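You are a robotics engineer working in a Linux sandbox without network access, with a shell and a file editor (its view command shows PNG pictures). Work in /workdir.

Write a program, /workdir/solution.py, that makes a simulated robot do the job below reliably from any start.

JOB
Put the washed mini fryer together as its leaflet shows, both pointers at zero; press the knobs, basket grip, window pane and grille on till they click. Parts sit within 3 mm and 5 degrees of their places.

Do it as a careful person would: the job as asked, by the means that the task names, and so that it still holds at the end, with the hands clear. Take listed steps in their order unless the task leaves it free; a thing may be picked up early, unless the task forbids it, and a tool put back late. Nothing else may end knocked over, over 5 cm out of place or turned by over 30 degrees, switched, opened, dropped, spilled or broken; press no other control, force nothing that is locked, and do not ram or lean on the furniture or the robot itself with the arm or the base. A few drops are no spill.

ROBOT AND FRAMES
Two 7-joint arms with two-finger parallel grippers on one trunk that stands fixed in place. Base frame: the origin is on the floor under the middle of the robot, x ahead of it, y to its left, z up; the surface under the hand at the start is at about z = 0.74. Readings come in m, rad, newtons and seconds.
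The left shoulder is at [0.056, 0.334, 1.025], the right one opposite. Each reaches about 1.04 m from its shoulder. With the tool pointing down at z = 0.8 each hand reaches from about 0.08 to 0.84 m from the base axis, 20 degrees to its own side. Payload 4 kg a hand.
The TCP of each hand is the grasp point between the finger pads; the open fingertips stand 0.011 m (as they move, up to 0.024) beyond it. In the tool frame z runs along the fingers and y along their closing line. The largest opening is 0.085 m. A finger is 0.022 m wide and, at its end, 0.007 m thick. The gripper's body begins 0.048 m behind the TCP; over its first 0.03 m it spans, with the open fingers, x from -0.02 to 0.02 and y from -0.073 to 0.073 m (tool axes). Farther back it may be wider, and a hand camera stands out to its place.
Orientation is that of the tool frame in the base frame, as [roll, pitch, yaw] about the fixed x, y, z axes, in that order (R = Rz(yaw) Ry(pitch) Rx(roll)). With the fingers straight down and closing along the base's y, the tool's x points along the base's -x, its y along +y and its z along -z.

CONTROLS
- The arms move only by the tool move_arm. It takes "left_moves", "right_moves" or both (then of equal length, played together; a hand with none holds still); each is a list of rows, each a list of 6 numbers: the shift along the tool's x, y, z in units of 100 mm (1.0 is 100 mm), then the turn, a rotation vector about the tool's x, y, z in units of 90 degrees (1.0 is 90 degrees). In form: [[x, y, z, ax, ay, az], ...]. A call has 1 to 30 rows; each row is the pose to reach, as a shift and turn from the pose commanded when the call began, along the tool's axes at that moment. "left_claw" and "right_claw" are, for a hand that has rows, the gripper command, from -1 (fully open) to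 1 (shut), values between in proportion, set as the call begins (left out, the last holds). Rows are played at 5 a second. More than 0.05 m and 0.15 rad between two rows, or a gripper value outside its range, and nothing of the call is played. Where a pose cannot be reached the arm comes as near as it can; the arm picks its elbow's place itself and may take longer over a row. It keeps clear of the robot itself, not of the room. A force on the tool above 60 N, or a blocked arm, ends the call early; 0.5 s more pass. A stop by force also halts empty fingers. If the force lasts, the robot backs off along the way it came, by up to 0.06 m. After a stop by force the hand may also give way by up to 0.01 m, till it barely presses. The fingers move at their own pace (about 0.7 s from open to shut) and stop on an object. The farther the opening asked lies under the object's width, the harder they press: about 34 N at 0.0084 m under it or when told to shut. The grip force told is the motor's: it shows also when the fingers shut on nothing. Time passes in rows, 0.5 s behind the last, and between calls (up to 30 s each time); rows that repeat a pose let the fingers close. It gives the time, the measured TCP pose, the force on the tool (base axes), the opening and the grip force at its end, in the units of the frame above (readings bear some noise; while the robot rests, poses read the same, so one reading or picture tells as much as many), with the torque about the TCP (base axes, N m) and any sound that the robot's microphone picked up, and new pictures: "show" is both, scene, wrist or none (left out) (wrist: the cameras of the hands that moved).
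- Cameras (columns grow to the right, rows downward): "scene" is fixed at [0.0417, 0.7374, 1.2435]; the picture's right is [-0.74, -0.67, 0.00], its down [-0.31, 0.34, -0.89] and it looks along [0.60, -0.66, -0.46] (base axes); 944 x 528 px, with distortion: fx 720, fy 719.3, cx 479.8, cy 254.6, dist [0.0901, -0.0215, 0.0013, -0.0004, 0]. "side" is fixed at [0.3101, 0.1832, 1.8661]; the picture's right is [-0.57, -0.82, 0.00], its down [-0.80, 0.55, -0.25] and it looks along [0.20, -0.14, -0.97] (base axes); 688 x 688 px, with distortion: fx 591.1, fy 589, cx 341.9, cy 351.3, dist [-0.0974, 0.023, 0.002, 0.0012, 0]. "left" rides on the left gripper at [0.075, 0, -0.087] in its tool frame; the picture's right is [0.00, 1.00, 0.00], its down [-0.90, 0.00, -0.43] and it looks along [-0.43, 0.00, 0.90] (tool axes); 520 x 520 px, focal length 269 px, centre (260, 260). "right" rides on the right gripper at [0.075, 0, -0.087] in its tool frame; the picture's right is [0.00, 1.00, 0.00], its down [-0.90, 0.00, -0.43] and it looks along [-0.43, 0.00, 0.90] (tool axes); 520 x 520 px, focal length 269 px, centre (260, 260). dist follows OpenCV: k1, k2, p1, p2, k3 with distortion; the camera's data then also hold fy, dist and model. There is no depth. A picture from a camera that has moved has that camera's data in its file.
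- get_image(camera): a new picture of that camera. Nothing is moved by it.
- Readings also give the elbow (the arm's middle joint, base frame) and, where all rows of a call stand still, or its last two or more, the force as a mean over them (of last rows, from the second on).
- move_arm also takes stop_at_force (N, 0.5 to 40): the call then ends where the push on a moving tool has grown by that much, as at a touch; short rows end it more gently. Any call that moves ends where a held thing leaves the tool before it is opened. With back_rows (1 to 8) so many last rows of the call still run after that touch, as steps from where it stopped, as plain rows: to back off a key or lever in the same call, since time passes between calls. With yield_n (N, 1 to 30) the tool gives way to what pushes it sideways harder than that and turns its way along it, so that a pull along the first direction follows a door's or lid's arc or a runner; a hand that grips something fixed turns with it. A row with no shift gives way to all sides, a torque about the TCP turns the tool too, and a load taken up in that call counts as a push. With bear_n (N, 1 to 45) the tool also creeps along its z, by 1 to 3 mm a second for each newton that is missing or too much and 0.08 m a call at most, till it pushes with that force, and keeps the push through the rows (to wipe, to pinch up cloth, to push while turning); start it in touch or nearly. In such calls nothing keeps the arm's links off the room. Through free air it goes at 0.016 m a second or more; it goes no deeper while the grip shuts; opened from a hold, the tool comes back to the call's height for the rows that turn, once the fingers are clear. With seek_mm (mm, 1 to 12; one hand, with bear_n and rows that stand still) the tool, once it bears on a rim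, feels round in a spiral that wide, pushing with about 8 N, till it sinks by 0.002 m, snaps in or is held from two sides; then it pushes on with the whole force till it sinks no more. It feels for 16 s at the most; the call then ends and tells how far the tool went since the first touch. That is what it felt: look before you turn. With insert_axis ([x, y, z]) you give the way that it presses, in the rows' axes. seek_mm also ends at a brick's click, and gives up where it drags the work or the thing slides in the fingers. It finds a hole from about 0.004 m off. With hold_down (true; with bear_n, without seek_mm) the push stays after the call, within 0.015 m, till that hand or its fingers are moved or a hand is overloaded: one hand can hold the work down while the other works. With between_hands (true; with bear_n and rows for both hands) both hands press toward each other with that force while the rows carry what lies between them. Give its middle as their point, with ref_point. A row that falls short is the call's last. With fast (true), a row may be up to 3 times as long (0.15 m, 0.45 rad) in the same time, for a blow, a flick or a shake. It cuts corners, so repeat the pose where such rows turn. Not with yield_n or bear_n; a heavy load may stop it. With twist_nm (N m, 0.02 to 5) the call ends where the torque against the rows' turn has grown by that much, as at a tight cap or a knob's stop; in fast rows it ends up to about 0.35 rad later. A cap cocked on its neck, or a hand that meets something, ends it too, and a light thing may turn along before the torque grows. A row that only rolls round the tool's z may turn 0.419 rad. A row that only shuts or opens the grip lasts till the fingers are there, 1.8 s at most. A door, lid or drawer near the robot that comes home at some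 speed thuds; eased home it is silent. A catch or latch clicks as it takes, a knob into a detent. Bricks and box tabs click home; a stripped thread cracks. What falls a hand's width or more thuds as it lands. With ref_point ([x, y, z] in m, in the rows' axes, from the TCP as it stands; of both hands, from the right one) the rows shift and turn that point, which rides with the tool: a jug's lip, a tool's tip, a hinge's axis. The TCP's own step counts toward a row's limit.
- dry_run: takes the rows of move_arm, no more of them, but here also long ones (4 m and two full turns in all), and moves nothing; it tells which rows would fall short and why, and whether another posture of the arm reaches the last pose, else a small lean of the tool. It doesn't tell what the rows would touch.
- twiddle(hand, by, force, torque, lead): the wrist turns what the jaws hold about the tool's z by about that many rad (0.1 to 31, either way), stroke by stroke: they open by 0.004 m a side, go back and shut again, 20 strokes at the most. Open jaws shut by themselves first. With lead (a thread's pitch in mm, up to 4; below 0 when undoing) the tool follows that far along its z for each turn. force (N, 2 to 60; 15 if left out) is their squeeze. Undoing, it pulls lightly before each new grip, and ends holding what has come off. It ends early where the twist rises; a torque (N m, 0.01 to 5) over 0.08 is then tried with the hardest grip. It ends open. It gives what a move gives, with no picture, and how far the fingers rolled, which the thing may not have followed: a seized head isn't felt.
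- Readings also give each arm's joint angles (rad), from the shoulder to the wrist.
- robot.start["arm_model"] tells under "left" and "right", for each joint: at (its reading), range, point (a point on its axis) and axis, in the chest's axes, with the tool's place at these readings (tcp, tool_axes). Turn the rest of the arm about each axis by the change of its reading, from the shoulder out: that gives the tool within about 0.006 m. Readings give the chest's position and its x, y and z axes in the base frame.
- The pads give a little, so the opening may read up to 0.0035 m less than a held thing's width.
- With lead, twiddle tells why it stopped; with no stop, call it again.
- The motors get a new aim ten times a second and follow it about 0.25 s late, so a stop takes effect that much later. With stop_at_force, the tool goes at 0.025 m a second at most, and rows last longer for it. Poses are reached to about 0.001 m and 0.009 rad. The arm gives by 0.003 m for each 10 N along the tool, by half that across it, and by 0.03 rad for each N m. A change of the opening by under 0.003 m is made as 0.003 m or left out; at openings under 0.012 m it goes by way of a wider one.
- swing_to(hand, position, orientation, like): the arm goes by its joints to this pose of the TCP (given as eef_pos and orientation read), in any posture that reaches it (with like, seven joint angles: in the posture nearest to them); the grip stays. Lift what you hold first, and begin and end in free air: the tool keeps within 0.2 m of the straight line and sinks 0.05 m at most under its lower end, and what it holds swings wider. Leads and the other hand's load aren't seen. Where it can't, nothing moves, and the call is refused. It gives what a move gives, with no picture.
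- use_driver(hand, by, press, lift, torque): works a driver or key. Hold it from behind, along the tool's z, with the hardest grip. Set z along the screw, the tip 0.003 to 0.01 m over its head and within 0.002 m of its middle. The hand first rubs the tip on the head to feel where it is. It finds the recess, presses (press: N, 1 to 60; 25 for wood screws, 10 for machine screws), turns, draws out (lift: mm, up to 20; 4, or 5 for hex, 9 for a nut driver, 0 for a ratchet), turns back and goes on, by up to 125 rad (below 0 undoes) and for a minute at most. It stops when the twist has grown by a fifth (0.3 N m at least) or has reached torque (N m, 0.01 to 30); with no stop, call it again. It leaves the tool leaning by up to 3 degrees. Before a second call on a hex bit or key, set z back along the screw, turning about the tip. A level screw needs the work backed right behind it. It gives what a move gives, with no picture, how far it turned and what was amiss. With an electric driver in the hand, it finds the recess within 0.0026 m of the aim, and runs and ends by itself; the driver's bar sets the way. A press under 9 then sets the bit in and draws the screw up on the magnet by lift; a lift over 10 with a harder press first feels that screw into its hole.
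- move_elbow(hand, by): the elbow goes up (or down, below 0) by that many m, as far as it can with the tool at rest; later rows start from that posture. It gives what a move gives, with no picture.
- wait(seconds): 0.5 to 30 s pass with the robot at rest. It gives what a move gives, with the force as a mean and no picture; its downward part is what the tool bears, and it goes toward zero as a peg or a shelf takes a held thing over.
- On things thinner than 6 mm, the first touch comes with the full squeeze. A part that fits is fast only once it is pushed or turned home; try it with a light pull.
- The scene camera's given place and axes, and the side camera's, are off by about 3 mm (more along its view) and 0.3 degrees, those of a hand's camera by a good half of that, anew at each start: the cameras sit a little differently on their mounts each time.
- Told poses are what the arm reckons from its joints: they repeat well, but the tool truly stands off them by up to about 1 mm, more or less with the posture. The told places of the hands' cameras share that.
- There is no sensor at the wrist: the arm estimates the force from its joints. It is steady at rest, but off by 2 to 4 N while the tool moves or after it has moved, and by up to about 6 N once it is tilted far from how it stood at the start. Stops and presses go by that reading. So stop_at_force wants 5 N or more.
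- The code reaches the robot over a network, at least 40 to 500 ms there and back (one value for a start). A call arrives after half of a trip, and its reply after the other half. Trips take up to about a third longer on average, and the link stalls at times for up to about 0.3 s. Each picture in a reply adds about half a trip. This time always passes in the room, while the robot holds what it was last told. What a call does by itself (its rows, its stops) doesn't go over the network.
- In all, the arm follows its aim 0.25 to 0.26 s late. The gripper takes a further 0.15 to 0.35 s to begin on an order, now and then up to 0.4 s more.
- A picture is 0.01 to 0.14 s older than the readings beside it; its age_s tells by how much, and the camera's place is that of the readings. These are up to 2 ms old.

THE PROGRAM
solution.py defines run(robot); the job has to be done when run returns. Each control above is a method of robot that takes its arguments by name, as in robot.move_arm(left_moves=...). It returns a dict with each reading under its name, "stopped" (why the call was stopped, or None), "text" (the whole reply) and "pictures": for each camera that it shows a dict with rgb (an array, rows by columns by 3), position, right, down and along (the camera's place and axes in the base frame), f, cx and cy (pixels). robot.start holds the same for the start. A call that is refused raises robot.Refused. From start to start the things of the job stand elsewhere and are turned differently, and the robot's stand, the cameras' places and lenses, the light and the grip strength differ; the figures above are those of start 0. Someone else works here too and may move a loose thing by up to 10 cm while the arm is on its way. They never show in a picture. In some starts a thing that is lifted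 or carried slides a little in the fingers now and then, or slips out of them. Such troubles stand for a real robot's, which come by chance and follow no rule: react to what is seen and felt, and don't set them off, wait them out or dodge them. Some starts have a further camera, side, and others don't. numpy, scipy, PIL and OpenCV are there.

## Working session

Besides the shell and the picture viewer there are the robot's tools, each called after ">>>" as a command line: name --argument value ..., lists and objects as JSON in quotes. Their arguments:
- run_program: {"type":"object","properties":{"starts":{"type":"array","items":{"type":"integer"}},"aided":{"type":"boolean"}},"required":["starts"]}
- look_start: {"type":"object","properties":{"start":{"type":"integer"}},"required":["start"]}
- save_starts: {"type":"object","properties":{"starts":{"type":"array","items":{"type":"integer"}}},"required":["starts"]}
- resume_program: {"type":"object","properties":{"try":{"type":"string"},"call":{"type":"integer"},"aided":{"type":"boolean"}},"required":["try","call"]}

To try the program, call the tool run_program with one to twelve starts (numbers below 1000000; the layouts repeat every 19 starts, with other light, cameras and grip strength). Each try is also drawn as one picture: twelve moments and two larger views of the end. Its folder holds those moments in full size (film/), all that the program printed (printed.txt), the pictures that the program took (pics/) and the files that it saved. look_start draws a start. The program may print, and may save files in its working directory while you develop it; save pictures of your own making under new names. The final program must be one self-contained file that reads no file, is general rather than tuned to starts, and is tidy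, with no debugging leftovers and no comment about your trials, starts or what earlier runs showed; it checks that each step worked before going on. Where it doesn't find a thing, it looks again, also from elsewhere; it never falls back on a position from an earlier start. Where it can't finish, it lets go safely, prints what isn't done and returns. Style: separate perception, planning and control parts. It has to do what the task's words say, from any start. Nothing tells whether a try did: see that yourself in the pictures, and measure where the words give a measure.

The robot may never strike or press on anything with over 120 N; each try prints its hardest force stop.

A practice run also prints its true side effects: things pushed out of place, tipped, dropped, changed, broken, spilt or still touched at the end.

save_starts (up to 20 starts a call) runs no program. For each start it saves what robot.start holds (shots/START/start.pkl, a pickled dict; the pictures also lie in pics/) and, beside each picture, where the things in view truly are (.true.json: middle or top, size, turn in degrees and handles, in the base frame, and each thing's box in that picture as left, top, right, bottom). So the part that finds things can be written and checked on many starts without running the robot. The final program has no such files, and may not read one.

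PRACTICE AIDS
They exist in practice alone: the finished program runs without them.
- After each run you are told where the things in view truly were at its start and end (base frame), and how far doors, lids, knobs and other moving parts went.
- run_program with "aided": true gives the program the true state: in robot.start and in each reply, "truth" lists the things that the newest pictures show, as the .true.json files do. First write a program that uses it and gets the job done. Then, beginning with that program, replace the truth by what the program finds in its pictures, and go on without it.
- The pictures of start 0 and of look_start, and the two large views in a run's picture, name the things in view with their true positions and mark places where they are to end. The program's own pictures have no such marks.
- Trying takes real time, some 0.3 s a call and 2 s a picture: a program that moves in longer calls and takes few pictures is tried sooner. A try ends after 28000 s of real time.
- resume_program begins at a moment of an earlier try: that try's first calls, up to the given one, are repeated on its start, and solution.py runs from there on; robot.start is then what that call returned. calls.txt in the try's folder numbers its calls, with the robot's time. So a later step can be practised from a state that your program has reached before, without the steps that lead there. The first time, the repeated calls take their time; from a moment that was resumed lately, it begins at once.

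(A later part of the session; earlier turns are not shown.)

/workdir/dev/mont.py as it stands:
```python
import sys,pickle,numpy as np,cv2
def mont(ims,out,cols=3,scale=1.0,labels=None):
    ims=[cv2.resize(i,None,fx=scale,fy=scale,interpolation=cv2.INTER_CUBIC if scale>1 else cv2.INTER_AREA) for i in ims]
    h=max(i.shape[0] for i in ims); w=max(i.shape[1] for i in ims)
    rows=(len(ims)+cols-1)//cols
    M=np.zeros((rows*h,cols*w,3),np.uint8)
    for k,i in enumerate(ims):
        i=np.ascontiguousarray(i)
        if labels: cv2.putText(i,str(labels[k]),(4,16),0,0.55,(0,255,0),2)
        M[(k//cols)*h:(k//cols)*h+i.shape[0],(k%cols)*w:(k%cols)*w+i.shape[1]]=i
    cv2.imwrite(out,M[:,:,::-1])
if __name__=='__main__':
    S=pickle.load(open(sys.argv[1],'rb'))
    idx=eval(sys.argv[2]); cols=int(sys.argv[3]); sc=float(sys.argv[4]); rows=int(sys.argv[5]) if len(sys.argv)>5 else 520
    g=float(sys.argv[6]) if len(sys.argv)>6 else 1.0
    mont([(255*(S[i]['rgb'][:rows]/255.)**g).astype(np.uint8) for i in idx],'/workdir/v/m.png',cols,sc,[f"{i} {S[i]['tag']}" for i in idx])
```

View /workdir/v/m.png

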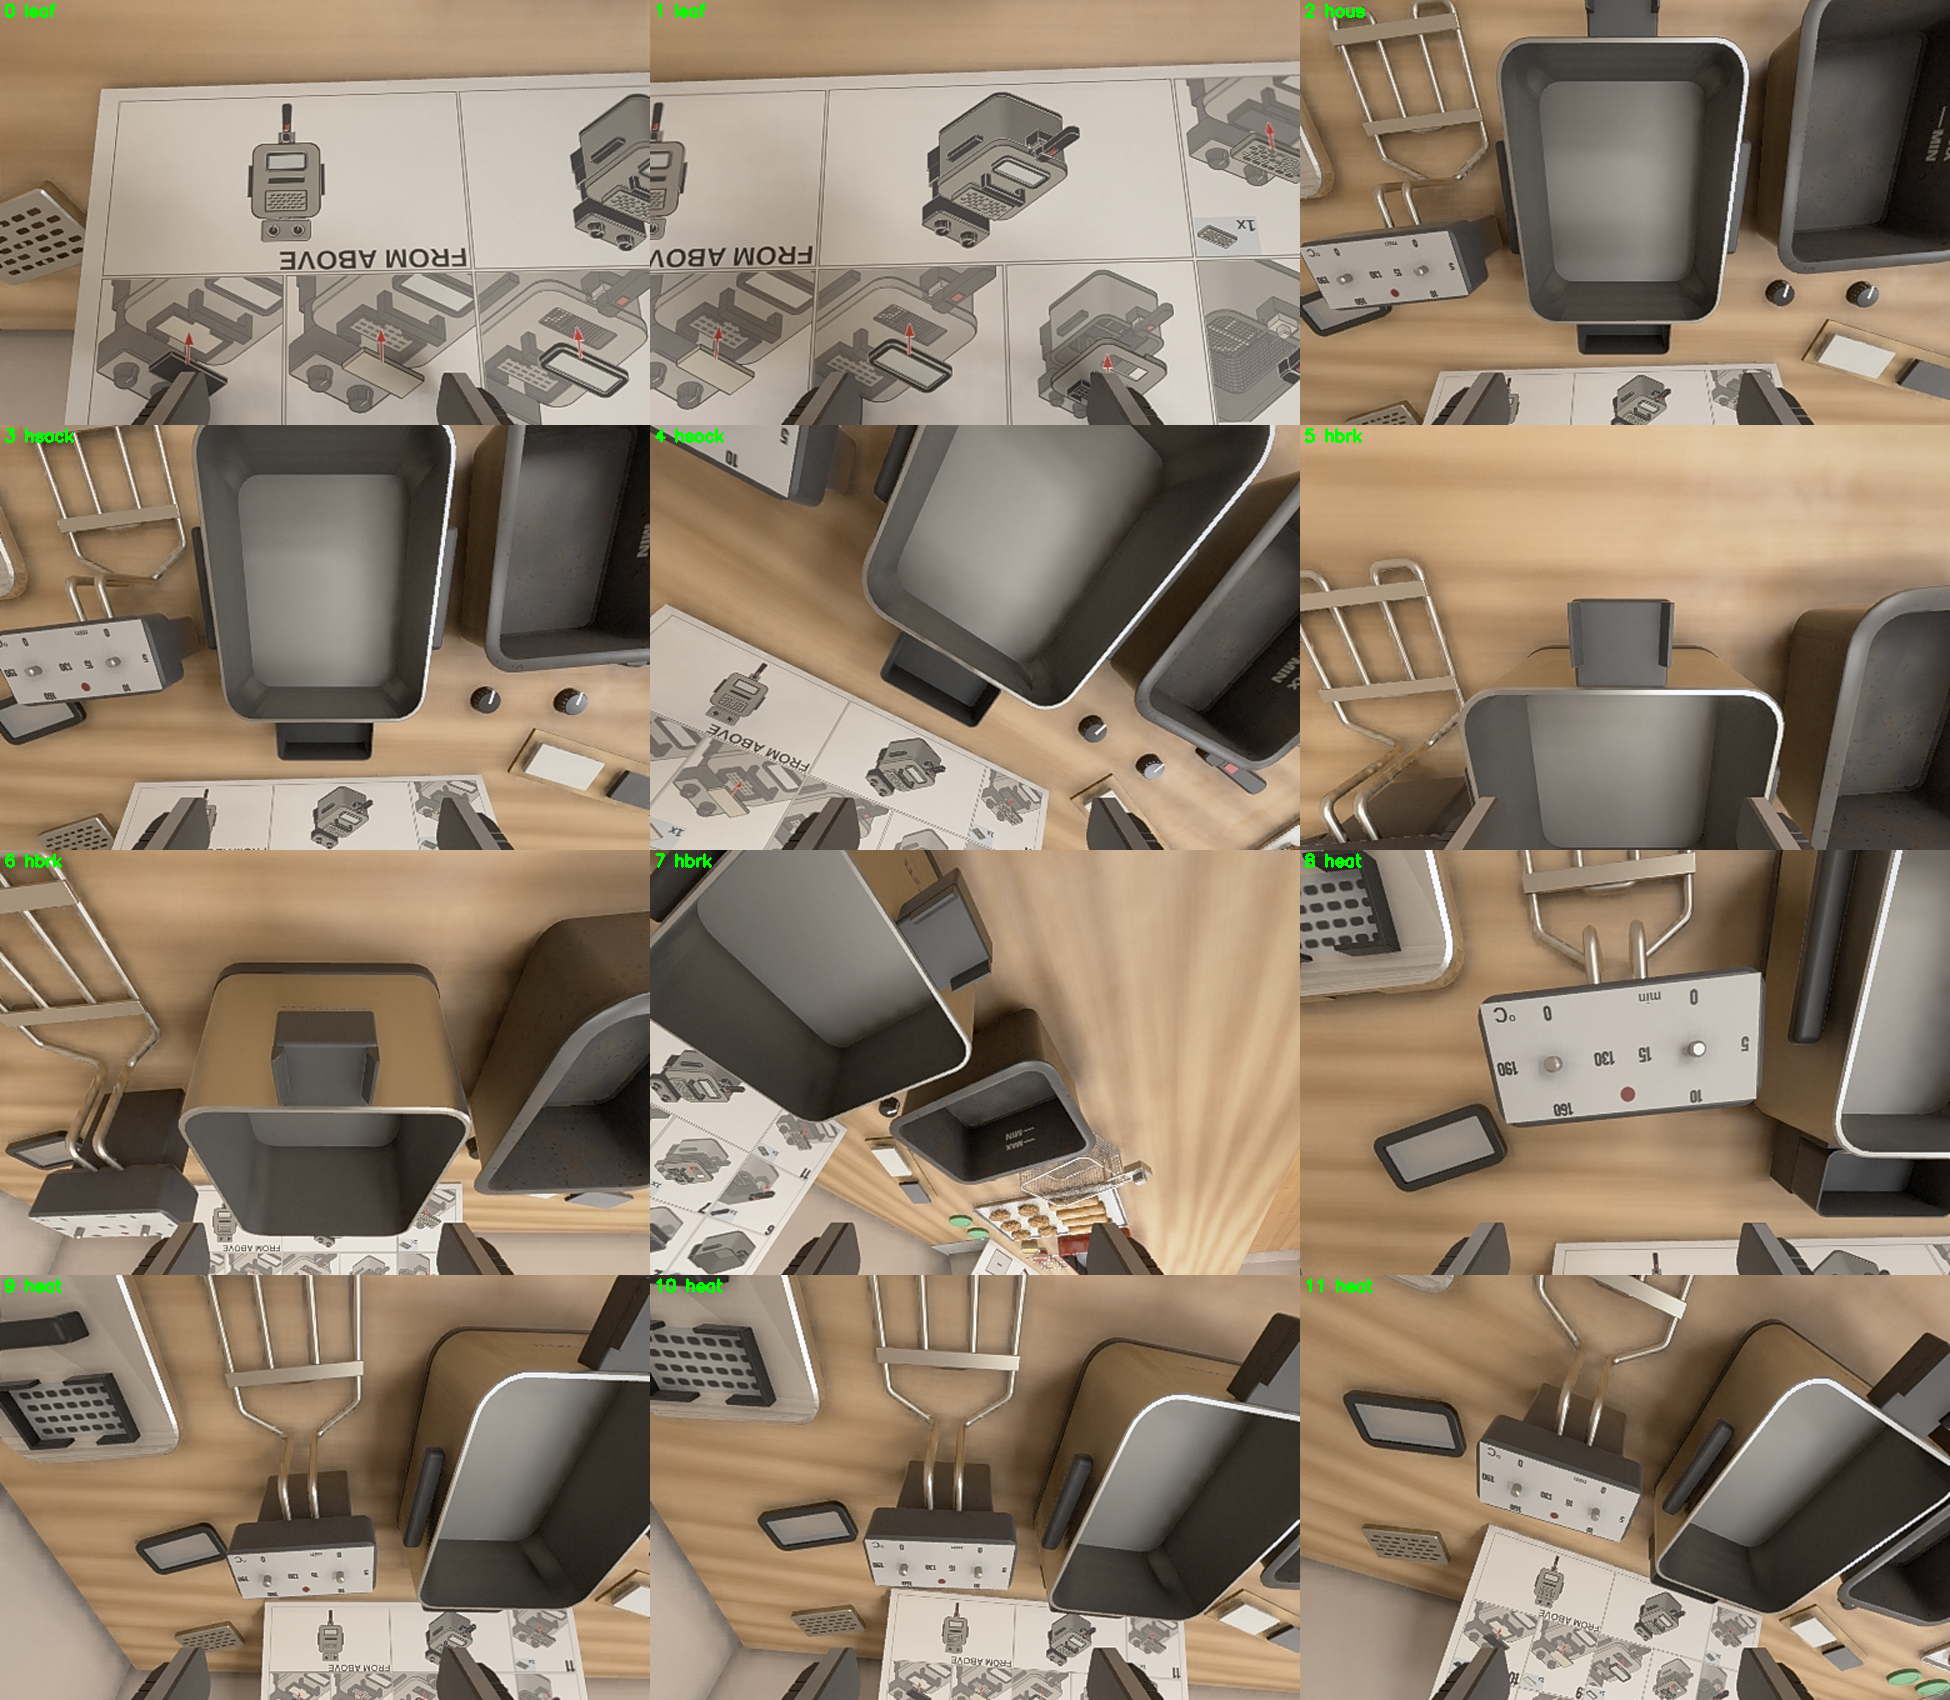

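```bash
cd /workdir; grep blocked runs/003_start0/printed.txt | cut -c60-400 | head -8; python3 dev/mont.py runs/003_start0/shots.pkl "range(12,33)" 4 0.95 340 0.7
```

```text
.8   0.48 17.38] stopped in row 9 (right hand): the arm was blocked (forearm on something outside); the commanded pose is now the measured one t 34.7 F [2.5, 4.0, 0.9] gap 0.0852
[12.06  0.92 13.83] stopped in row 2 (right hand): the arm was blocked; the commanded pose is now the measured one t 36.6 F [-0.2, -1.3, 1.7] gap 0.0852
[ 0.19  4.49 -0.47] stopped in row 4 (right hand): the arm was blocked; the commanded pose is now the measured one t 46.3 F [1.0, -0.9, 2.3] gap 0.0852
[-0.39  3.68 -1.41] stopped in row 2 (right hand): the arm was blocked (upper arm on something outside); the commanded pose is now the measured one t 48.2 F [-0.1, -1.5, 0.3] gap 0.0852
[41.49 14.88 68.85] stopped in row 2 (right hand): the arm was blocked (upper arm on something outside); the commanded pose is now the measured one t 50.3 F [0.2, -0.6, 1.4] gap 0.0852
[39.87 14.37 65.07] stopped in row 2 (right hand): the arm was blocked (upper arm on something outside); the commanded pose is now the measured one t 52.1 F [0.7, -1.3, 1.7] gap 0.0852
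[17.81  0.98 35.06] stopped in row 3 (right hand): the arm was blocked (upper arm on something outside); the commanded pose is now the measured one t 54.0 F [-0.2, -3.6, 2.2] gap 0.0852
[17.26  0.49 30.51] stopped in row 2 (right hand): the arm was blocked (upper arm on something outside); the commanded pose is now the measured one t 55.9 F [0.1, -0.5, 1.2] gap 0.0852
```

View /workdir/runs/003_start0/film.png

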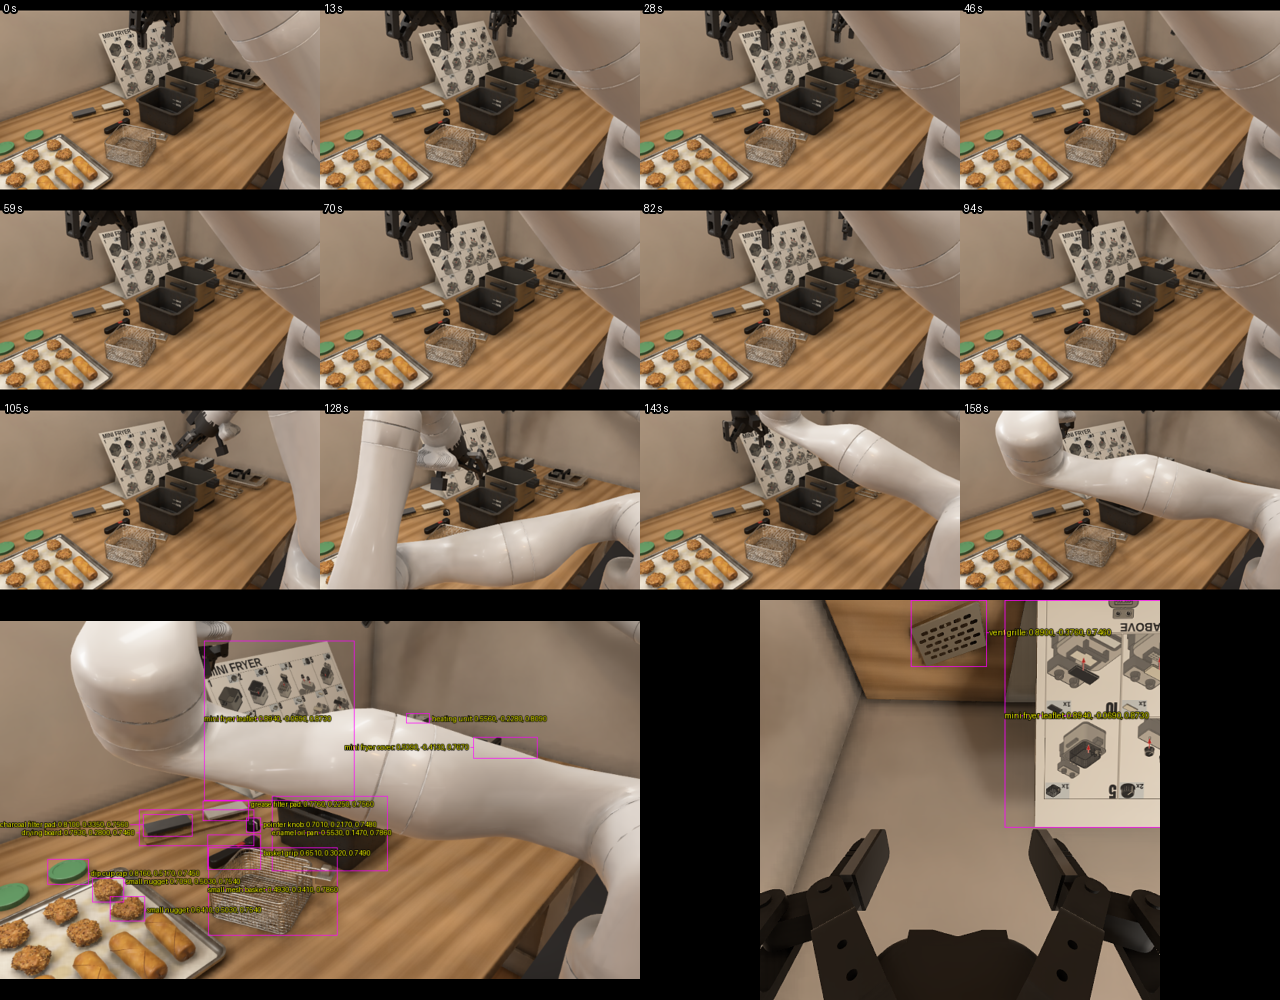

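View /workdir/v/m.png

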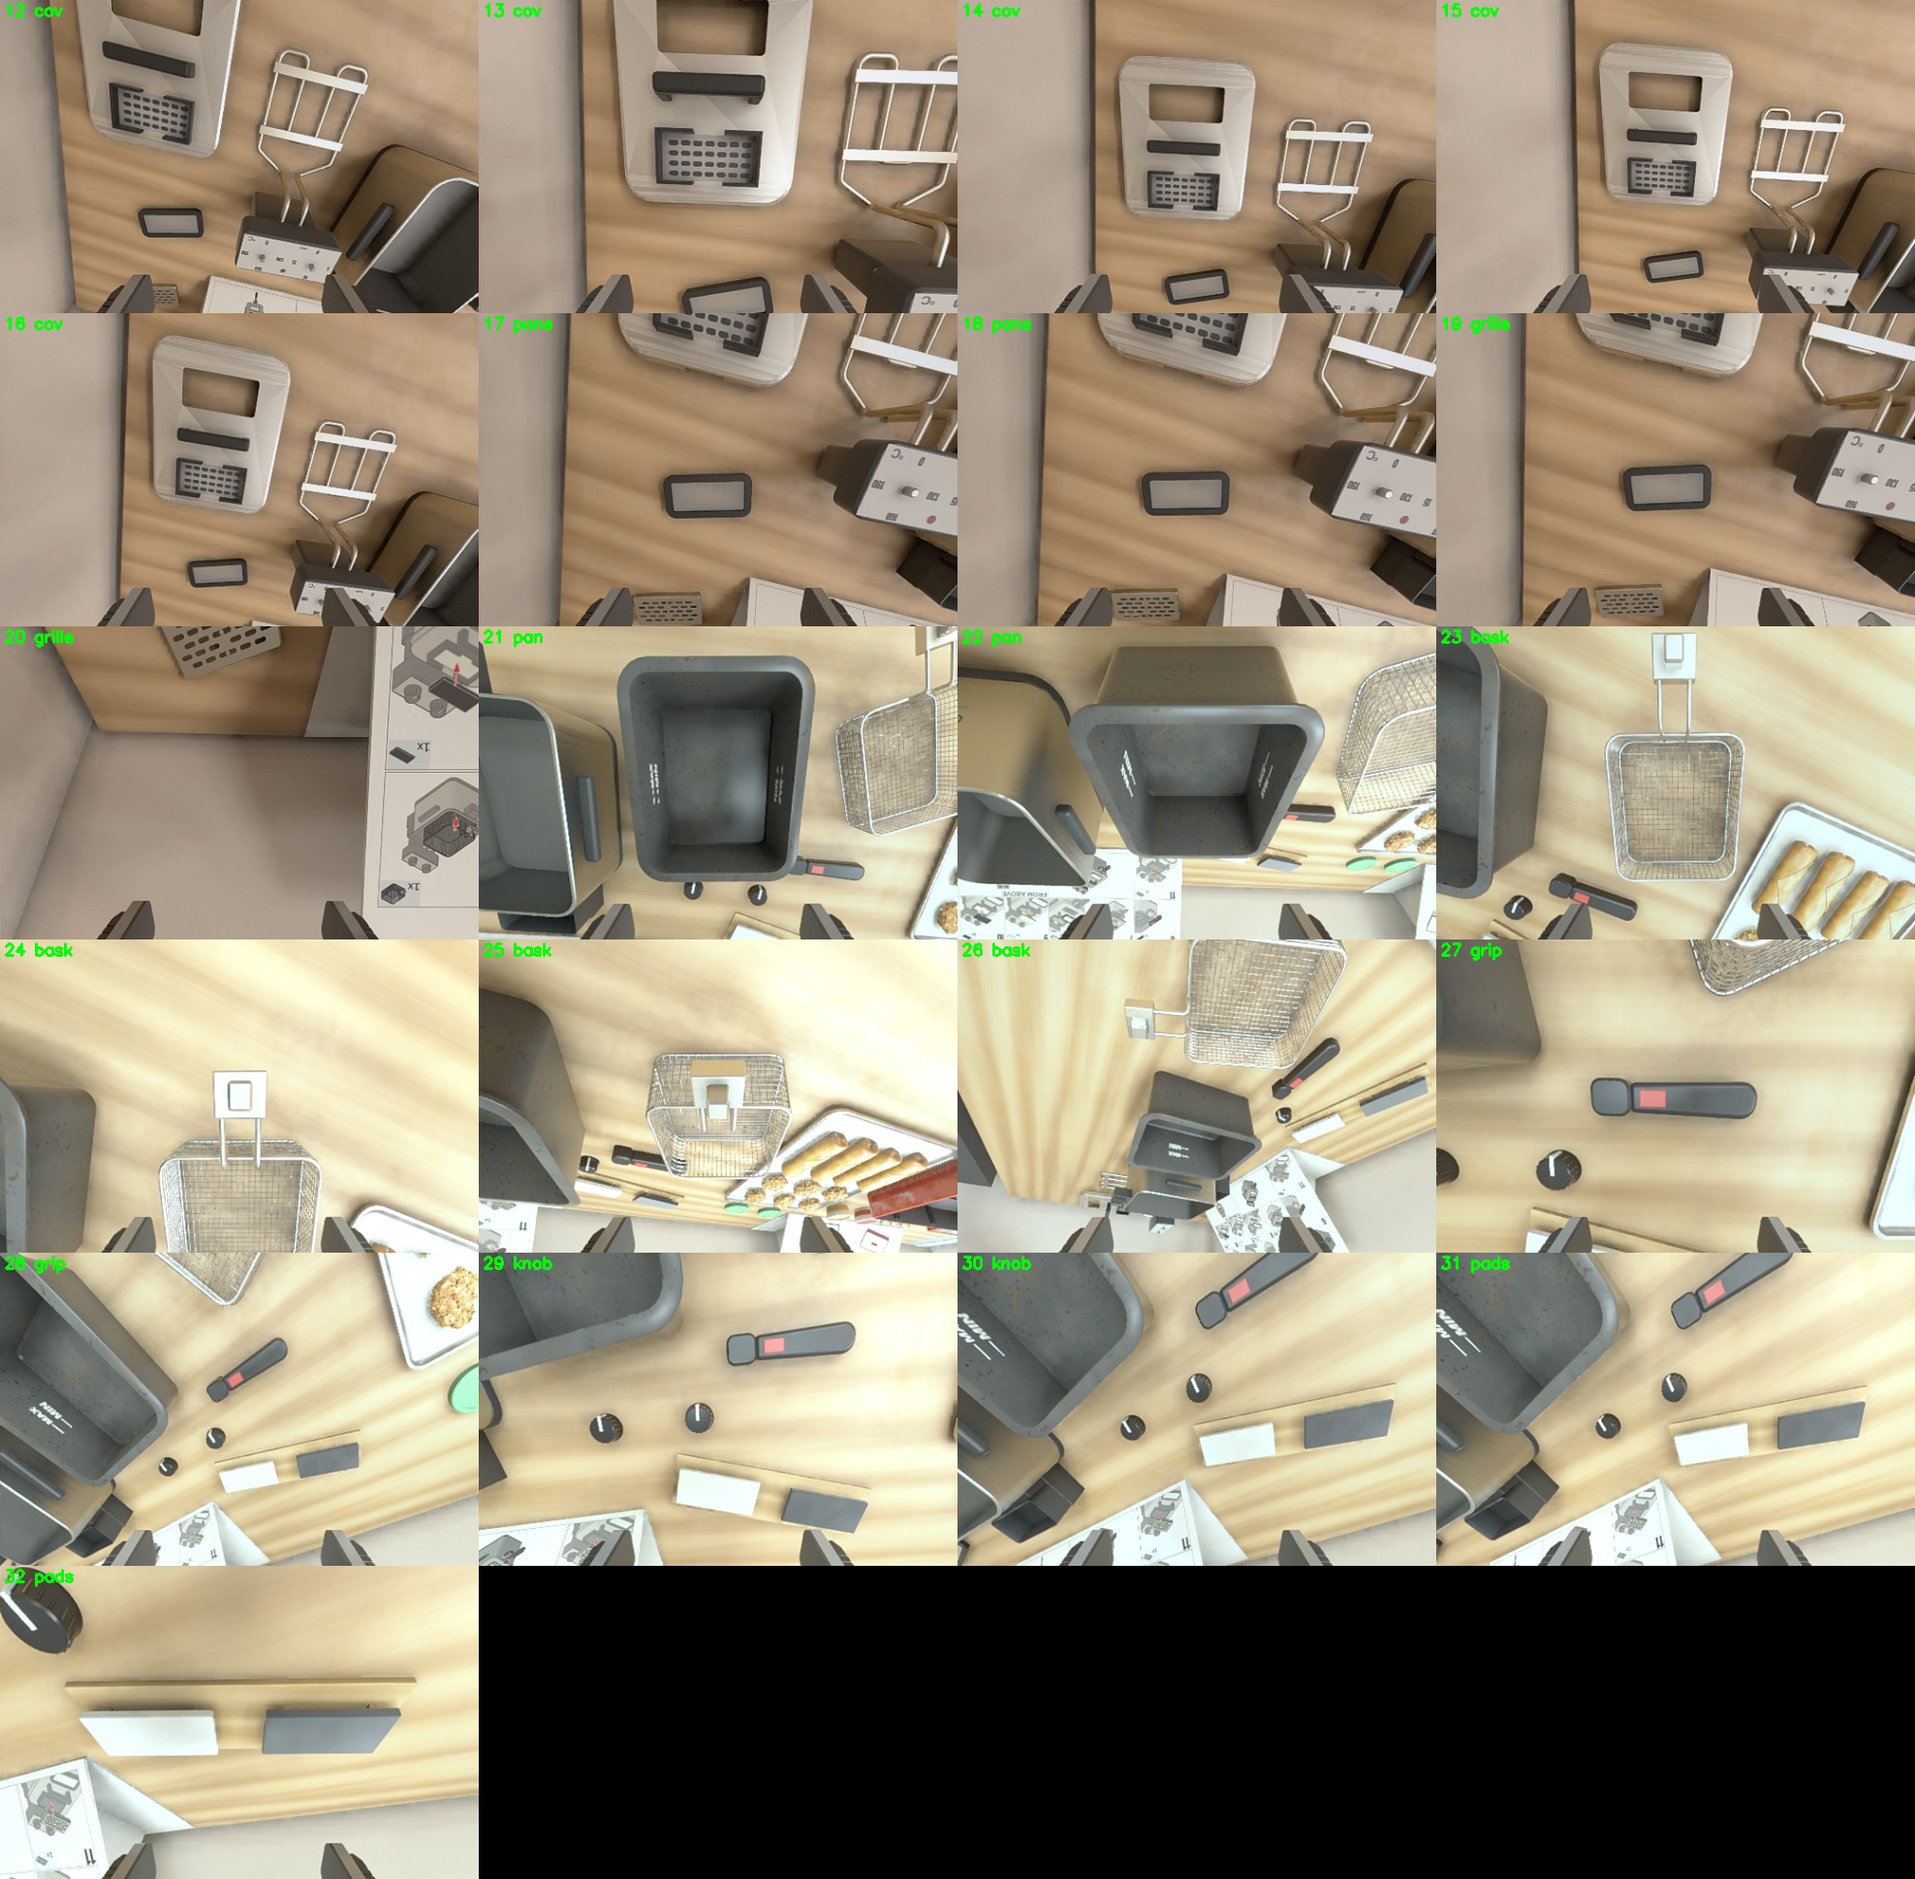

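```bash
cd /workdir/dev; cat > kin.py <<'E'
import numpy as np, pickle
from scipy.spatial.transform import Rotation as Rot
class Kin:
    def __init__(s,start,h):
        m=start['arm_model'][h]; c=np.array(start['chest position']); A=np.array(start['chest axes']).T
        s.at=np.array(m['at']); s.rng=np.array(m['range']); s.pt=np.array(m['point'])@A.T+c
        s.ax=np.array(m['axis'])@A.T; s.ax/=np.linalg.norm(s.ax,axis=1)[:,None]
        s.tcp=np.eye(4); s.tcp[:3,3]=A@np.array(m['tcp'])+c; s.tcp[:3,:3]=Rot.from_matrix(A@np.array(m['tool_axes']).T).as_matrix()
    def fk(s,q):
        M=np.eye(4); P=[];X=[]
        for i in range(7):
            P.append(M[:3,:3]@s.pt[i]+M[:3,3]); X.append(M[:3,:3]@s.ax[i])
            R=Rot.from_rotvec(s.ax[i]*(q[i]-s.at[i])).as_matrix()
            E=np.eye(4); E[:3,:3]=R; E[:3,3]=s.pt[i]-R@s.pt[i]; M=M@E
        return M@s.tcp,np.array(P),np.array(X)
if __name__=='__main__':
    np.set_printoptions(precision=4,suppress=True)
    d=pickle.load(open('../shots/0/start.pkl','rb'))
    for h in ('left','right'):
        k=Kin(d,h); M,P,X=k.fk(np.zeros(7)); print(h);print(M);print(P);print(X)
        for q4 in (0.035,0.2,0.3,0.4,0.5):
            M,P,X=k.fk([0,1.57,0,q4,0,0,0]); print(q4,np.linalg.norm(P[5]-P[1]))
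        for s in (1,2,5):
            e=pickle.load(open(f'../shots/{s}/start.pkl','rb')); print(k.fk(e[h+'_joint angles'])[0][:3,3]-e[h+'_eef_pos'], e[h+'_joint angles'],e[h+'_elbow'])
    # wall position
    import cv2
    S=pickle.load(open('../runs/003_start0/shots.pkl','rb'))
    def hit(p,u,v,z):
        r=p['along']+p['right']*(u-260)/p['f']+p['down']*(v-260)/p['f']; return p['position']+r*(z-p['position'][2])/r[2]
    sc=0.95*1941/1976
    print(hit(S[14],(1109-970.5)/sc,100/sc,0.74),hit(S[14],(1104-970.5)/sc,250/sc,0.74),hit(S[20],97/sc,(738-634.7)/sc,0.74))
E
python3 kin.py
```

```text
left
[[-1.     -0.0001  0.      0.0601]
 [ 0.0001 -1.      0.      0.3285]
 [ 0.      0.      1.      2.0694]
 [ 0.      0.      0.      1.    ]]
[[0.06   0.3298 0.8964]
 [0.06   0.3352 1.0248]
 [0.06   0.3415 1.2352]
 [0.06   0.3352 1.4455]
 [0.06   0.3288 1.6539]
 [0.06   0.3286 1.7599]
 [0.0601 0.3285 1.9274]]
[[ 0.      0.     -1.    ]
 [ 0.      1.      0.    ]
 [ 0.0001  0.      1.    ]
 [ 0.0001  1.      0.    ]
 [ 0.0001 -0.      1.    ]
 [ 0.0001  1.      0.    ]
 [ 0.      0.      1.    ]]
0.035 0.7350182029803412
0.2 0.7315302109581612
0.3 0.7270433068162808
0.4 0.7207790728714718
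0.5 0.7127542175819205
[ 0.0003 -0.0011  0.    ] [-0.649, 0.485, -1.178, 1.564, 0.452, 1.396, 2.574] [0.2058, 0.4531, 1.3999]
[-0.0001 -0.0011  0.0001] [-0.703, 0.826, -1.417, 1.447, 0.813, 1.543, 2.47] [0.2851, 0.536, 1.3148]
[ 0.0001 -0.0003 -0.0006] [-0.77, 0.674, -1.295, 1.428, 0.646, 1.513, 2.644] [0.238, 0.5161, 1.358]
right
[[-1.      0.0001 -0.0001  0.06  ]
 [-0.0001 -1.     -0.     -0.3289]
 [-0.0001 -0.      1.      2.0694]
 [ 0.      0.      0.      1.    ]]
[[ 0.06   -0.3302  0.8964]
 [ 0.06   -0.3356  1.0248]
 [ 0.06   -0.3419  1.2352]
 [ 0.06   -0.3356  1.4455]
 [ 0.0601 -0.3292  1.654 ]
 [ 0.0601 -0.329   1.7599]
 [ 0.0601 -0.3289  1.9273]]
[[ 0.      0.      1.    ]
 [ 0.0001  1.      0.    ]
 [-0.0001 -0.     -1.    ]
 [-0.      1.     -0.    ]
 [-0.     -0.     -1.    ]
 [-0.      1.      0.    ]
 [ 0.0001  0.     -1.    ]]
0.035 0.7349994802931659
0.2 0.7315142258826521
0.3 0.727029118828089
0.4 0.7207667816577961
0.5 0.712743919477387
[ 0.0004 -0.0009  0.0002] [0.03, 0.356, -0.642, 1.454, 0.215, 1.4, 2.463] [0.204, -0.3321, 1.42]
[-0.0006 -0.0003 -0.0002] [0.283, 0.393, -0.407, 1.351, 0.154, 1.428, 2.459] [0.2141, -0.2911, 1.4141]
[-0.0002  0.0002  0.0002] [0.003, 0.368, -0.681, 1.485, 0.232, 1.37, 2.443] [0.207, -0.3361, 1.4191]
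[ 0.4694 -0.5337  0.74  ] [ 0.6714 -0.5417  0.74  ] [ 0.9922 -0.5352  0.74  ]
```

```bash
cd /workdir/dev; cat > base1.py <<'E'
import numpy as np, pickle, time, os
from scipy.spatial.transform import Rotation as Rot
np.set_printoptions(precision=4,suppress=True,linewidth=200)
def T(p=(0,0,0), R=np.eye(3)):
    M=np.eye(4); M[:3,:3]=R; M[:3,3]=p; return M
def rot(v):
    return Rot.from_rotvec(v).as_matrix()
def rz(a): return rot([0,0,np.radians(a)])
DOWN=np.diag([-1.,1.,-1.])
def ori(yaw,tilt=0,az=0):
    a=np.radians(az); return rot(-np.radians(tilt)*np.array([-np.sin(a),np.cos(a),0]))@rz(yaw)@DOWN
def tool(p,yaw,tilt=0,az=0): return T(p,ori(yaw,tilt,az))
CAM=np.array([0.075,0,-0.087])
def lookat(target,dist,yaw,tilt=0,az=0,row=170):
    R=ori(yaw,tilt,az)
    al=np.array([-0.43,0,0.903]); dn=np.array([-0.903,0,-0.43])
    d=al+dn*(row-260)/269; d/=np.linalg.norm(d)
    return T(np.array(target)-R@d*dist-R@CAM,R)
class Kin:
    def __init__(s,start,h):
        m=start['arm_model'][h]; c=np.array(start['chest position']); A=np.array(start['chest axes']).T
        s.h=h; s.side=1 if h=='left' else -1
        s.at=np.array(m['at']); s.rng=np.array(m['range']); s.pt=np.array(m['point'])@A.T+c
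        s.ax=np.array(m['axis'])@A.T; s.ax/=np.linalg.norm(s.ax,axis=1)[:,None]
        s.tcp=T(A@np.array(m['tcp'])+c,Rot.from_matrix(A@np.array(m['tool_axes']).T).as_matrix())
        s.S=np.array([s.pt[0][0],s.pt[0][1],s.pt[1][2]])
    def fk(s,q):
        M=np.eye(4); P=[];X=[]
        Rs=rot(s.ax*(np.array(q)-s.at)[:,None])
        for i in range(7):
            P.append(M[:3,:3]@s.pt[i]+M[:3,3]); X.append(M[:3,:3]@s.ax[i])
            M=M@T(s.pt[i]-Rs[i]@s.pt[i],Rs[i])
        return M@s.tcp,np.array(P),np.array(X)
    def reach(s,G): return np.linalg.norm(G[:3,3]-0.3095*G[:3,2]-s.S)
    def swivel(s,q):
        M,P,X=s.fk(q); w=P[5]-s.S; w/=np.linalg.norm(w); l=np.cross([0,0,1],w); l/=np.linalg.norm(l); u=np.cross(w,l)
        e=np.cross(w,X[3]); return np.degrees(np.arctan2(e@l*s.side,e@u))
    def ik(s,G,sw=0):
        W=G[:3,3]-0.3095*G[:3,2]; d=W-s.S; D=np.linalg.norm(d)
        if D>0.733: return None
        a,b=0.4208,0.3143; w=d/D; l=np.cross([0,0,1],w); l/=np.linalg.norm(l); u=np.cross(w,l)
        e=u*np.cos(np.radians(sw))+l*s.side*np.sin(np.radians(sw))
        x=(a*a-b*b+D*D)/(2*D); E=s.S+w*x+e*np.sqrt(a*a-x*x)
        up=(E-s.S)/a; fo=(W-E)/b; n=np.cross(e,w)
        A=np.column_stack([np.cross(n,up),n,up]); q1,q2,q3=Rot.from_matrix(A).as_euler('ZYZ')
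        B=np.column_stack([np.cross(n,fo),n,fo]); q5,q6,q7=Rot.from_matrix(B.T@G[:3,:3]@rz(180)).as_euler('ZYZ')
        k=s.side
        return np.array([-k*q1,q2,k*q3,np.arccos(up@fo),k*q5,q6,k*q7])
class Bot:
    def __init__(s,robot):
        s.r=robot; s.last=robot.start; s.shots=[]; s.k={h:Kin(robot.start,h) for h in('left','right')} if 'arm_model' in robot.start else None
    def pose(s,h):
        return T(s.last[h+'_eef_pos'],Rot.from_euler('xyz',s.last[h+'_orientation']).as_matrix())
    def log(s,w,h,goal):
        e=np.linalg.inv(goal)@s.pose(h); q=s.last[h+'_joint angles']
        print(w,h[0],np.round(goal[:3,3],3),'e',np.round(e[:3,3]*1000,1),round(np.degrees(Rot.from_matrix(e[:3,:3]).magnitude()),1),'t',s.last['time_s'],'sw %.0f'%s.k[h].swivel(q),'elb',np.round(s.last[h+'_elbow'],2),'q',np.round(q,1),s.last['stopped'] or '')
    def go(s,h,goal,claw=None,step=0.045,rstep=0.14,**kw):
        a=s.pose(h); d=np.linalg.inv(a)@goal
        rv=Rot.from_matrix(d[:3,:3]).as_rotvec()
        n=max(1,int(np.ceil(max(np.linalg.norm(d[:3,3])/step,np.linalg.norm(rv)/rstep))))
        if n>30:
            f=29/n
            s.go(h,a@T(d[:3,3]*f,Rot.from_rotvec(rv*f).as_matrix()),claw,step,rstep,**kw); return s.go(h,goal,claw,step,rstep,**kw)
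        rows=[list(d[:3,3]*10*(i+1)/n)+list(rv/(np.pi/2)*(i+1)/n) for i in range(n)]
        kw[h+'_moves']=[[float(x) for x in r] for r in rows]
        if claw is not None: kw[h+'_claw']=claw
        s.last=s.r.move_arm(**kw); s.log('go',h,goal)
        return s.last
    def swing(s,h,goal,sw=0):
        q=s.k[h].ik(goal,sw)
        s.last=s.r.swing_to(hand=h,position=goal[:3,3].tolist(),orientation=Rot.from_matrix(goal[:3,:3]).as_euler('xyz').tolist(),like=q.tolist()); s.log('swing',h,goal)
    def snap(s,cam,tag):
        r=s.r.get_image(camera=cam)
        p=dict(r['pictures'][cam]); p['tag']=tag; p['cam']=cam; p['truth']=r.get('truth')
        if cam in('left','right'): p['tool']=s.pose(cam)
        s.shots.append(p); return p
    def save(s,name='shots.pkl'):
        pickle.dump(s.shots,open(name,'wb'))
E
cat > t1.py <<'E'
from base1 import *
d=pickle.load(open('../shots/0/start.pkl','rb'))
for h in('left','right'):
    k=Kin(d,h); q=d[h+'_joint angles']; M=k.fk(q)[0]; sw=k.swivel(q); print(sw,q,k.ik(M,sw))
    for yaw in (0,90,180,-90):
        G=tool([0.6,0,0.9],yaw,10,0); q=k.ik(G,0); print(yaw,q,k.fk(q)[0][:3,3],k.swivel(q))
E
python3 t1.py
```

```text
58.903454733366544 [-0.82, 0.691, -1.682, 1.482, 0.693, 1.71, 2.36] [-0.8677  0.6732 -1.7343  1.509   0.6706  1.7208  2.3471]
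0 [ 0.596   0.7818 -0.      1.1759  0.1132  1.0417  2.4954] [ 0.5992 -0.0011  0.8999] -0.03167272253183633
90 [ 0.596   0.7818 -0.      1.1759  0.1132  1.0417  0.9246] [ 0.5992 -0.0011  0.8999] -0.03167272253183541
180 [ 0.596   0.7818 -0.      1.1759  0.1132  1.0417 -0.6462] [ 0.5991 -0.0011  0.8999] -0.031672722531839795
-90 [ 0.596   0.7818 -0.      1.1759  0.1132  1.0417 -2.217 ] [ 0.5992 -0.0011  0.8999] -0.03167272253183541
10.907252898922906 [0.257, 0.386, -0.421, 1.384, 0.157, 1.407, 2.466] [ 0.2527  0.3743 -0.4274  1.3956  0.1546  1.407   2.4628]
0 [ 0.5965  0.7824 -0.      1.1748  0.1132  1.0423  2.4949] [0.5992 0.0011 0.8999] -0.02858603481528838
90 [ 0.5965  0.7824 -0.      1.1748  0.1132  1.0423 -2.2175] [0.5992 0.001  0.8999] -0.028586034815290245
180 [ 0.5965  0.7824 -0.      1.1748  0.1132  1.0423 -0.6467] [0.5993 0.001  0.8999] -0.028586034815290245
-90 [ 0.5965  0.7824 -0.      1.1748  0.1132  1.0423  0.9241] [0.5993 0.0011 0.8999] -0.028586034815290245
```

```bash
cd /workdir/dev; cat >> base1.py <<'E'
HANDPTS=np.array([[x,y,z] for x in(-.012,.012) for y in(-.05,.05) for z in(.012,-.02)]+[[x,y,z] for x in(-.02,.02) for y in(-.073,0,.073) for z in(-.045,-.08)]+[[x,y,z] for x in(.06,.1) for y in(-.02,.02) for z in(-.08,-.12)]+[[-.07,y,z] for y in(-.02,.02) for z in(-.08,-.13)]+[[.05*np.cos(a),.05*np.sin(a),z] for a in np.arange(0,6.2,.8) for z in(-.15,-.22,-.3,-.35)]+[[.1,0,-.16]])
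def clear(G,truth,m=0.012):
    P=HANDPTS@G[:3,:3].T+G[:3,3]
    if P[:,2].min()<0.74+m or P[:,1].min()<-0.525 or P[:,0].max()>0.98: return False
    if ((P[:,0]-0.79>(P[:,2]-0.76)*0.72)&(abs(P[:,1]+0.06)<0.25)).any(): return False
    for t in truth:
        Q=(P-t['centre'])@rz(t['yaw'])
        if (abs(Q)<np.array(t['size'])/2+m).all(1).any(): return False
    return True
def lifted(k,G,z):
    U=G.copy(); U[2,3]=max(z,G[2,3])
    while k.reach(U)>0.715:
        d=k.S-U[:3,3]; d[2]=0; U[:3,3]+=0.005*d/np.linalg.norm(d)
    return U
E
cat > e3.py <<'E'
V=[('right','hous',[0.60,-0.05,0.85],0.25,[(180,25,20),(-90,20,20),(90,20,20)]),
('right','hsock',[0.715,-0.05,0.81],0.17,[(180,20,20),(180,10,40),(-90,25,70),(-120,35,50),(120,25,45)]),
('right','hbrk',[0.485,-0.05,0.85],0.14,[(-10,0,0),(-10,45,0),(180,25,0),(-90,40,90),(90,40,90)]),
('right','heat',[0.64,-0.22,0.877],0.14,[(180,20,0),(-90,0,0),(-10,30,0),(-90,50,90),(90,50,90)]),
('right','heat2',[0.60,-0.225,0.80],0.22,[(180,20,0),(-20,50,0),(-90,55,90),(90,55,90),(180,0,0)]),
('right','cov',[0.509,-0.413,0.77],0.19,[(180,20,0),(-90,0,0),(-90,25,-90),(-20,45,-20),(180,0,0),(170,60,-10)]),
('right','cwell',[0.555,-0.409,0.77],0.14,[(180,20,0),(-90,0,0),(180,0,0),(-90,25,-90)]),
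('right','cwin',[0.46,-0.417,0.76],0.14,[(180,20,0),(-90,0,0),(180,0,0),(-20,35,-20)]),
('right','pane',[0.713,-0.368,0.75],0.14,[(180,20,0),(-90,0,0),(-20,35,-20),(180,0,0)]),
('right','grille',[0.89,-0.376,0.75],0.15,[(180,30,0),(-20,40,-10),(-90,35,0)]),
('left','pan',[0.553,0.147,0.82],0.22,[(180,20,-20),(10,40,0),(90,0,0),(-90,45,-90)]),
('left','bask',[0.493,0.341,0.81],0.2,[(180,20,0),(90,0,0),(30,50,22),(-68,50,-68)]),
('left','block',[0.425,0.313,0.82],0.13,[(200,20,22),(110,0,0),(30,55,22),(-68,45,-68),(112,45,112)]),
('left','grip',[0.651,0.302,0.755],0.14,[(180,20,0),(90,0,0),(-90,0,0),(-90,30,-90),(15,25,0)]),
('left','knob',[0.701,0.217,0.755],0.13,[(180,20,0),(-90,0,0),(-90,45,-80),(180,0,0)]),
('left','pads',[0.79,0.28,0.755],0.16,[(162,25,-18),(-90,20,-18),(-90,50,-60),(10,45,0)]),
]
def run(robot):
    b=Bot(robot); truth=robot.start['truth']
    b.swing('left',tool([0.4,0.45,1.1],180),0)
    b.swing('right',tool([0.45,-0.3,1.1],180),0)
    ph='right'
    for h,tag,t,dist,L in V:
        k=b.k[h]
        if h!=ph:
            b.go(ph,lifted(b.k[ph],b.pose(ph),1.0)); b.swing(ph,tool([0.4,-0.33,1.1],180),0); ph=h
        for yaw,tilt,az in L:
            for dd in np.arange(0,0.1,0.01):
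                G=lookat(t,dist+dd,yaw,tilt,az)
                ok=k.reach(G)<0.725 and clear(G,truth)
                if ok: break
            if not ok or (abs(k.ik(G))>k.rng[:,1]-0.05).any(): print('skip',tag,yaw,tilt,az,k.reach(G),k.ik(G)); continue
            b.go(h,lifted(k,b.pose(h),0.97))
            try: b.swing(h,lifted(k,G,0.97),0)
            except robot.Refused as e: print('refused',e); continue
            b.go(h,G); b.snap(h,tag)
    b.go(h,lifted(k,b.pose(h),1.0))
    b.save()
E
cat base1.py e3.py > ../solution.py; cat > t2.py <<'E'
exec(open('../solution.py').read())
import json
d=pickle.load(open('../shots/0/start.pkl','rb')); truth=json.load(open('../shots/0/pics/000_scene.true.json'))['things']
for h,tag,t,dist,L in V:
    k=Kin(d,h)
    for yaw,tilt,az in L:
        for dd in np.arange(0,0.1,0.01):
            G=lookat(t,dist+dd,yaw,tilt,az)
            ok=k.reach(G)<0.725 and clear(G,truth)
            if ok: break
        if not ok or (abs(k.ik(G))>k.rng[:,1]-0.05).any(): print('skip',tag,yaw,tilt,az,k.reach(G),k.ik(G)); continue
        if dd>0: print(tag,yaw,tilt,az,dd)
E
python3 t2.py
```

```text
hsock 180 20 20 0.04
hsock 180 10 40 0.02
hsock -90 25 70 0.06
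hsock -120 35 50 0.07
hsock 120 25 45 0.03
hbrk -90 40 90 0.04
skip heat -90 50 90 0.6465735601824818 [-0.4292  0.984  -0.      1.0032 -0.7711  1.6023  2.1588]
skip heat2 -90 55 90 0.6456603745665326 [-0.5758  1.0709  0.      1.0085 -0.7633  1.6813  2.3128]
skip heat2 90 55 90 0.6311502233436099 [-0.5179  0.9386 -0.      1.0893 -0.7983  1.6818 -0.9019]
cov -90 0 0 0.09
skip cov -20 45 -20 0.22258989319658481 [0.0193 0.4186 0.     2.5974 2.7189 0.6695 0.0727]<string>:43: RuntimeWarning: invalid value encountered in sqrt
numpy/linalg/_linalg.py:2431: RuntimeWarning: invalid value encountered in det
  r = _umath_linalg.det(a, signature=signature)
Traceback (most recent call last):
  File "/workdir/dev/t2.py", line 11, in <module>
    if not ok or (abs(k.ik(G))>k.rng[:,1]-0.05).any(): print('skip',tag,yaw,tilt,az,k.reach(G),k.ik(G)); continue
                      ~~~~^^^
  File "<string>", line 45, in ik
  File "scipy/spatial/transform/_rotation.pyx", line 1159, in scipy.spatial.transform._rotation.Rotation.from_matrix
numpy.linalg.LinAlgError: SVD did not converge
```

```bash
cd /workdir/dev; sed -i 's/if D>0.733: return None/if D>0.733 or D<0.2: return None/' base1.py
python3 - <<'E'
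s=open('e3.py').read()
s=s.replace("(-20,45,-20),(180,0,0),(170,60,-10)","(180,0,0),(170,40,-10)").replace("(-20,35,-20)]),\n('right','pane'","(-120,25,-90)]),\n('right','pane'")
s=s.replace("ok=k.reach(G)<0.725 and","ok=0.3<k.reach(G)<0.725 and").replace("(-90,50,90),(90,50,90)]","(90,40,90)]").replace("(-90,55,90),(90,55,90),","(90,40,90),(-90,40,90),(180,50,0),")
open('e3.py','w').write(s)
E
sed -i 's/ok=k.reach/ok=0.3<k.reach/' t2.py; cat base1.py e3.py > ../solution.py; python3 t2.py
```

```text
hsock 180 20 20 0.04
hsock 180 10 40 0.02
hsock -90 25 70 0.06
hsock -120 35 50 0.07
hsock 120 25 45 0.03
hbrk -90 40 90 0.04
skip heat2 -20 50 0 0.23117580986079778 [0.5336 0.0772 0.     2.5696 2.1858 0.4973 0.1818]
skip heat2 90 40 90 0.6136981741756069 [-0.366   0.7362  0.      1.18   -0.6445  1.5279 -1.0747]
skip heat2 -90 40 90 0.6214413273182163 [-0.4551  0.8372 -0.      1.1405 -0.6162  1.527   2.1703]
skip heat2 180 50 0 0.17535977447825993 None
cov 180 20 0 0.03
cov -90 0 0 0.09
skip cov 170 40 -10 0.14543348186777932 None
cwell 180 20 0 0.03
skip cwell -90 0 0 0.5470793655067012 [-0.2491  0.5951  0.      1.4821 -0.      1.0644  1.8199]
skip cwin 180 20 0 0.26176180331217413 [-0.4067  0.1528 -0.      2.4716 -0.6149  0.2367  0.9862]
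skip cwin -90 0 0 0.46100906308860007 [-0.3231  0.4321  0.      1.8126 -0.      0.8969  1.8938]
cwin 180 0 0 0.01
grille -20 40 -10 0.01
bask 180 20 0 0.03
skip bask 30 50 22 0.20877311955131128 [ 0.9195  0.0089 -0.      2.6427  1.4045  0.8468  0.5113]
skip block 200 20 22 0.2800164489945384 [-2.689   0.0329  3.1416  2.4135  0.4847  0.5762 -1.1864]
skip block 30 55 22 0.1697464908778857 None
grip 180 20 0 0.08
grip -90 0 0 0.05
knob 180 20 0 0.09
knob -90 0 0 0.06
knob -90 45 -80 0.06
knob 180 0 0 0.06
```

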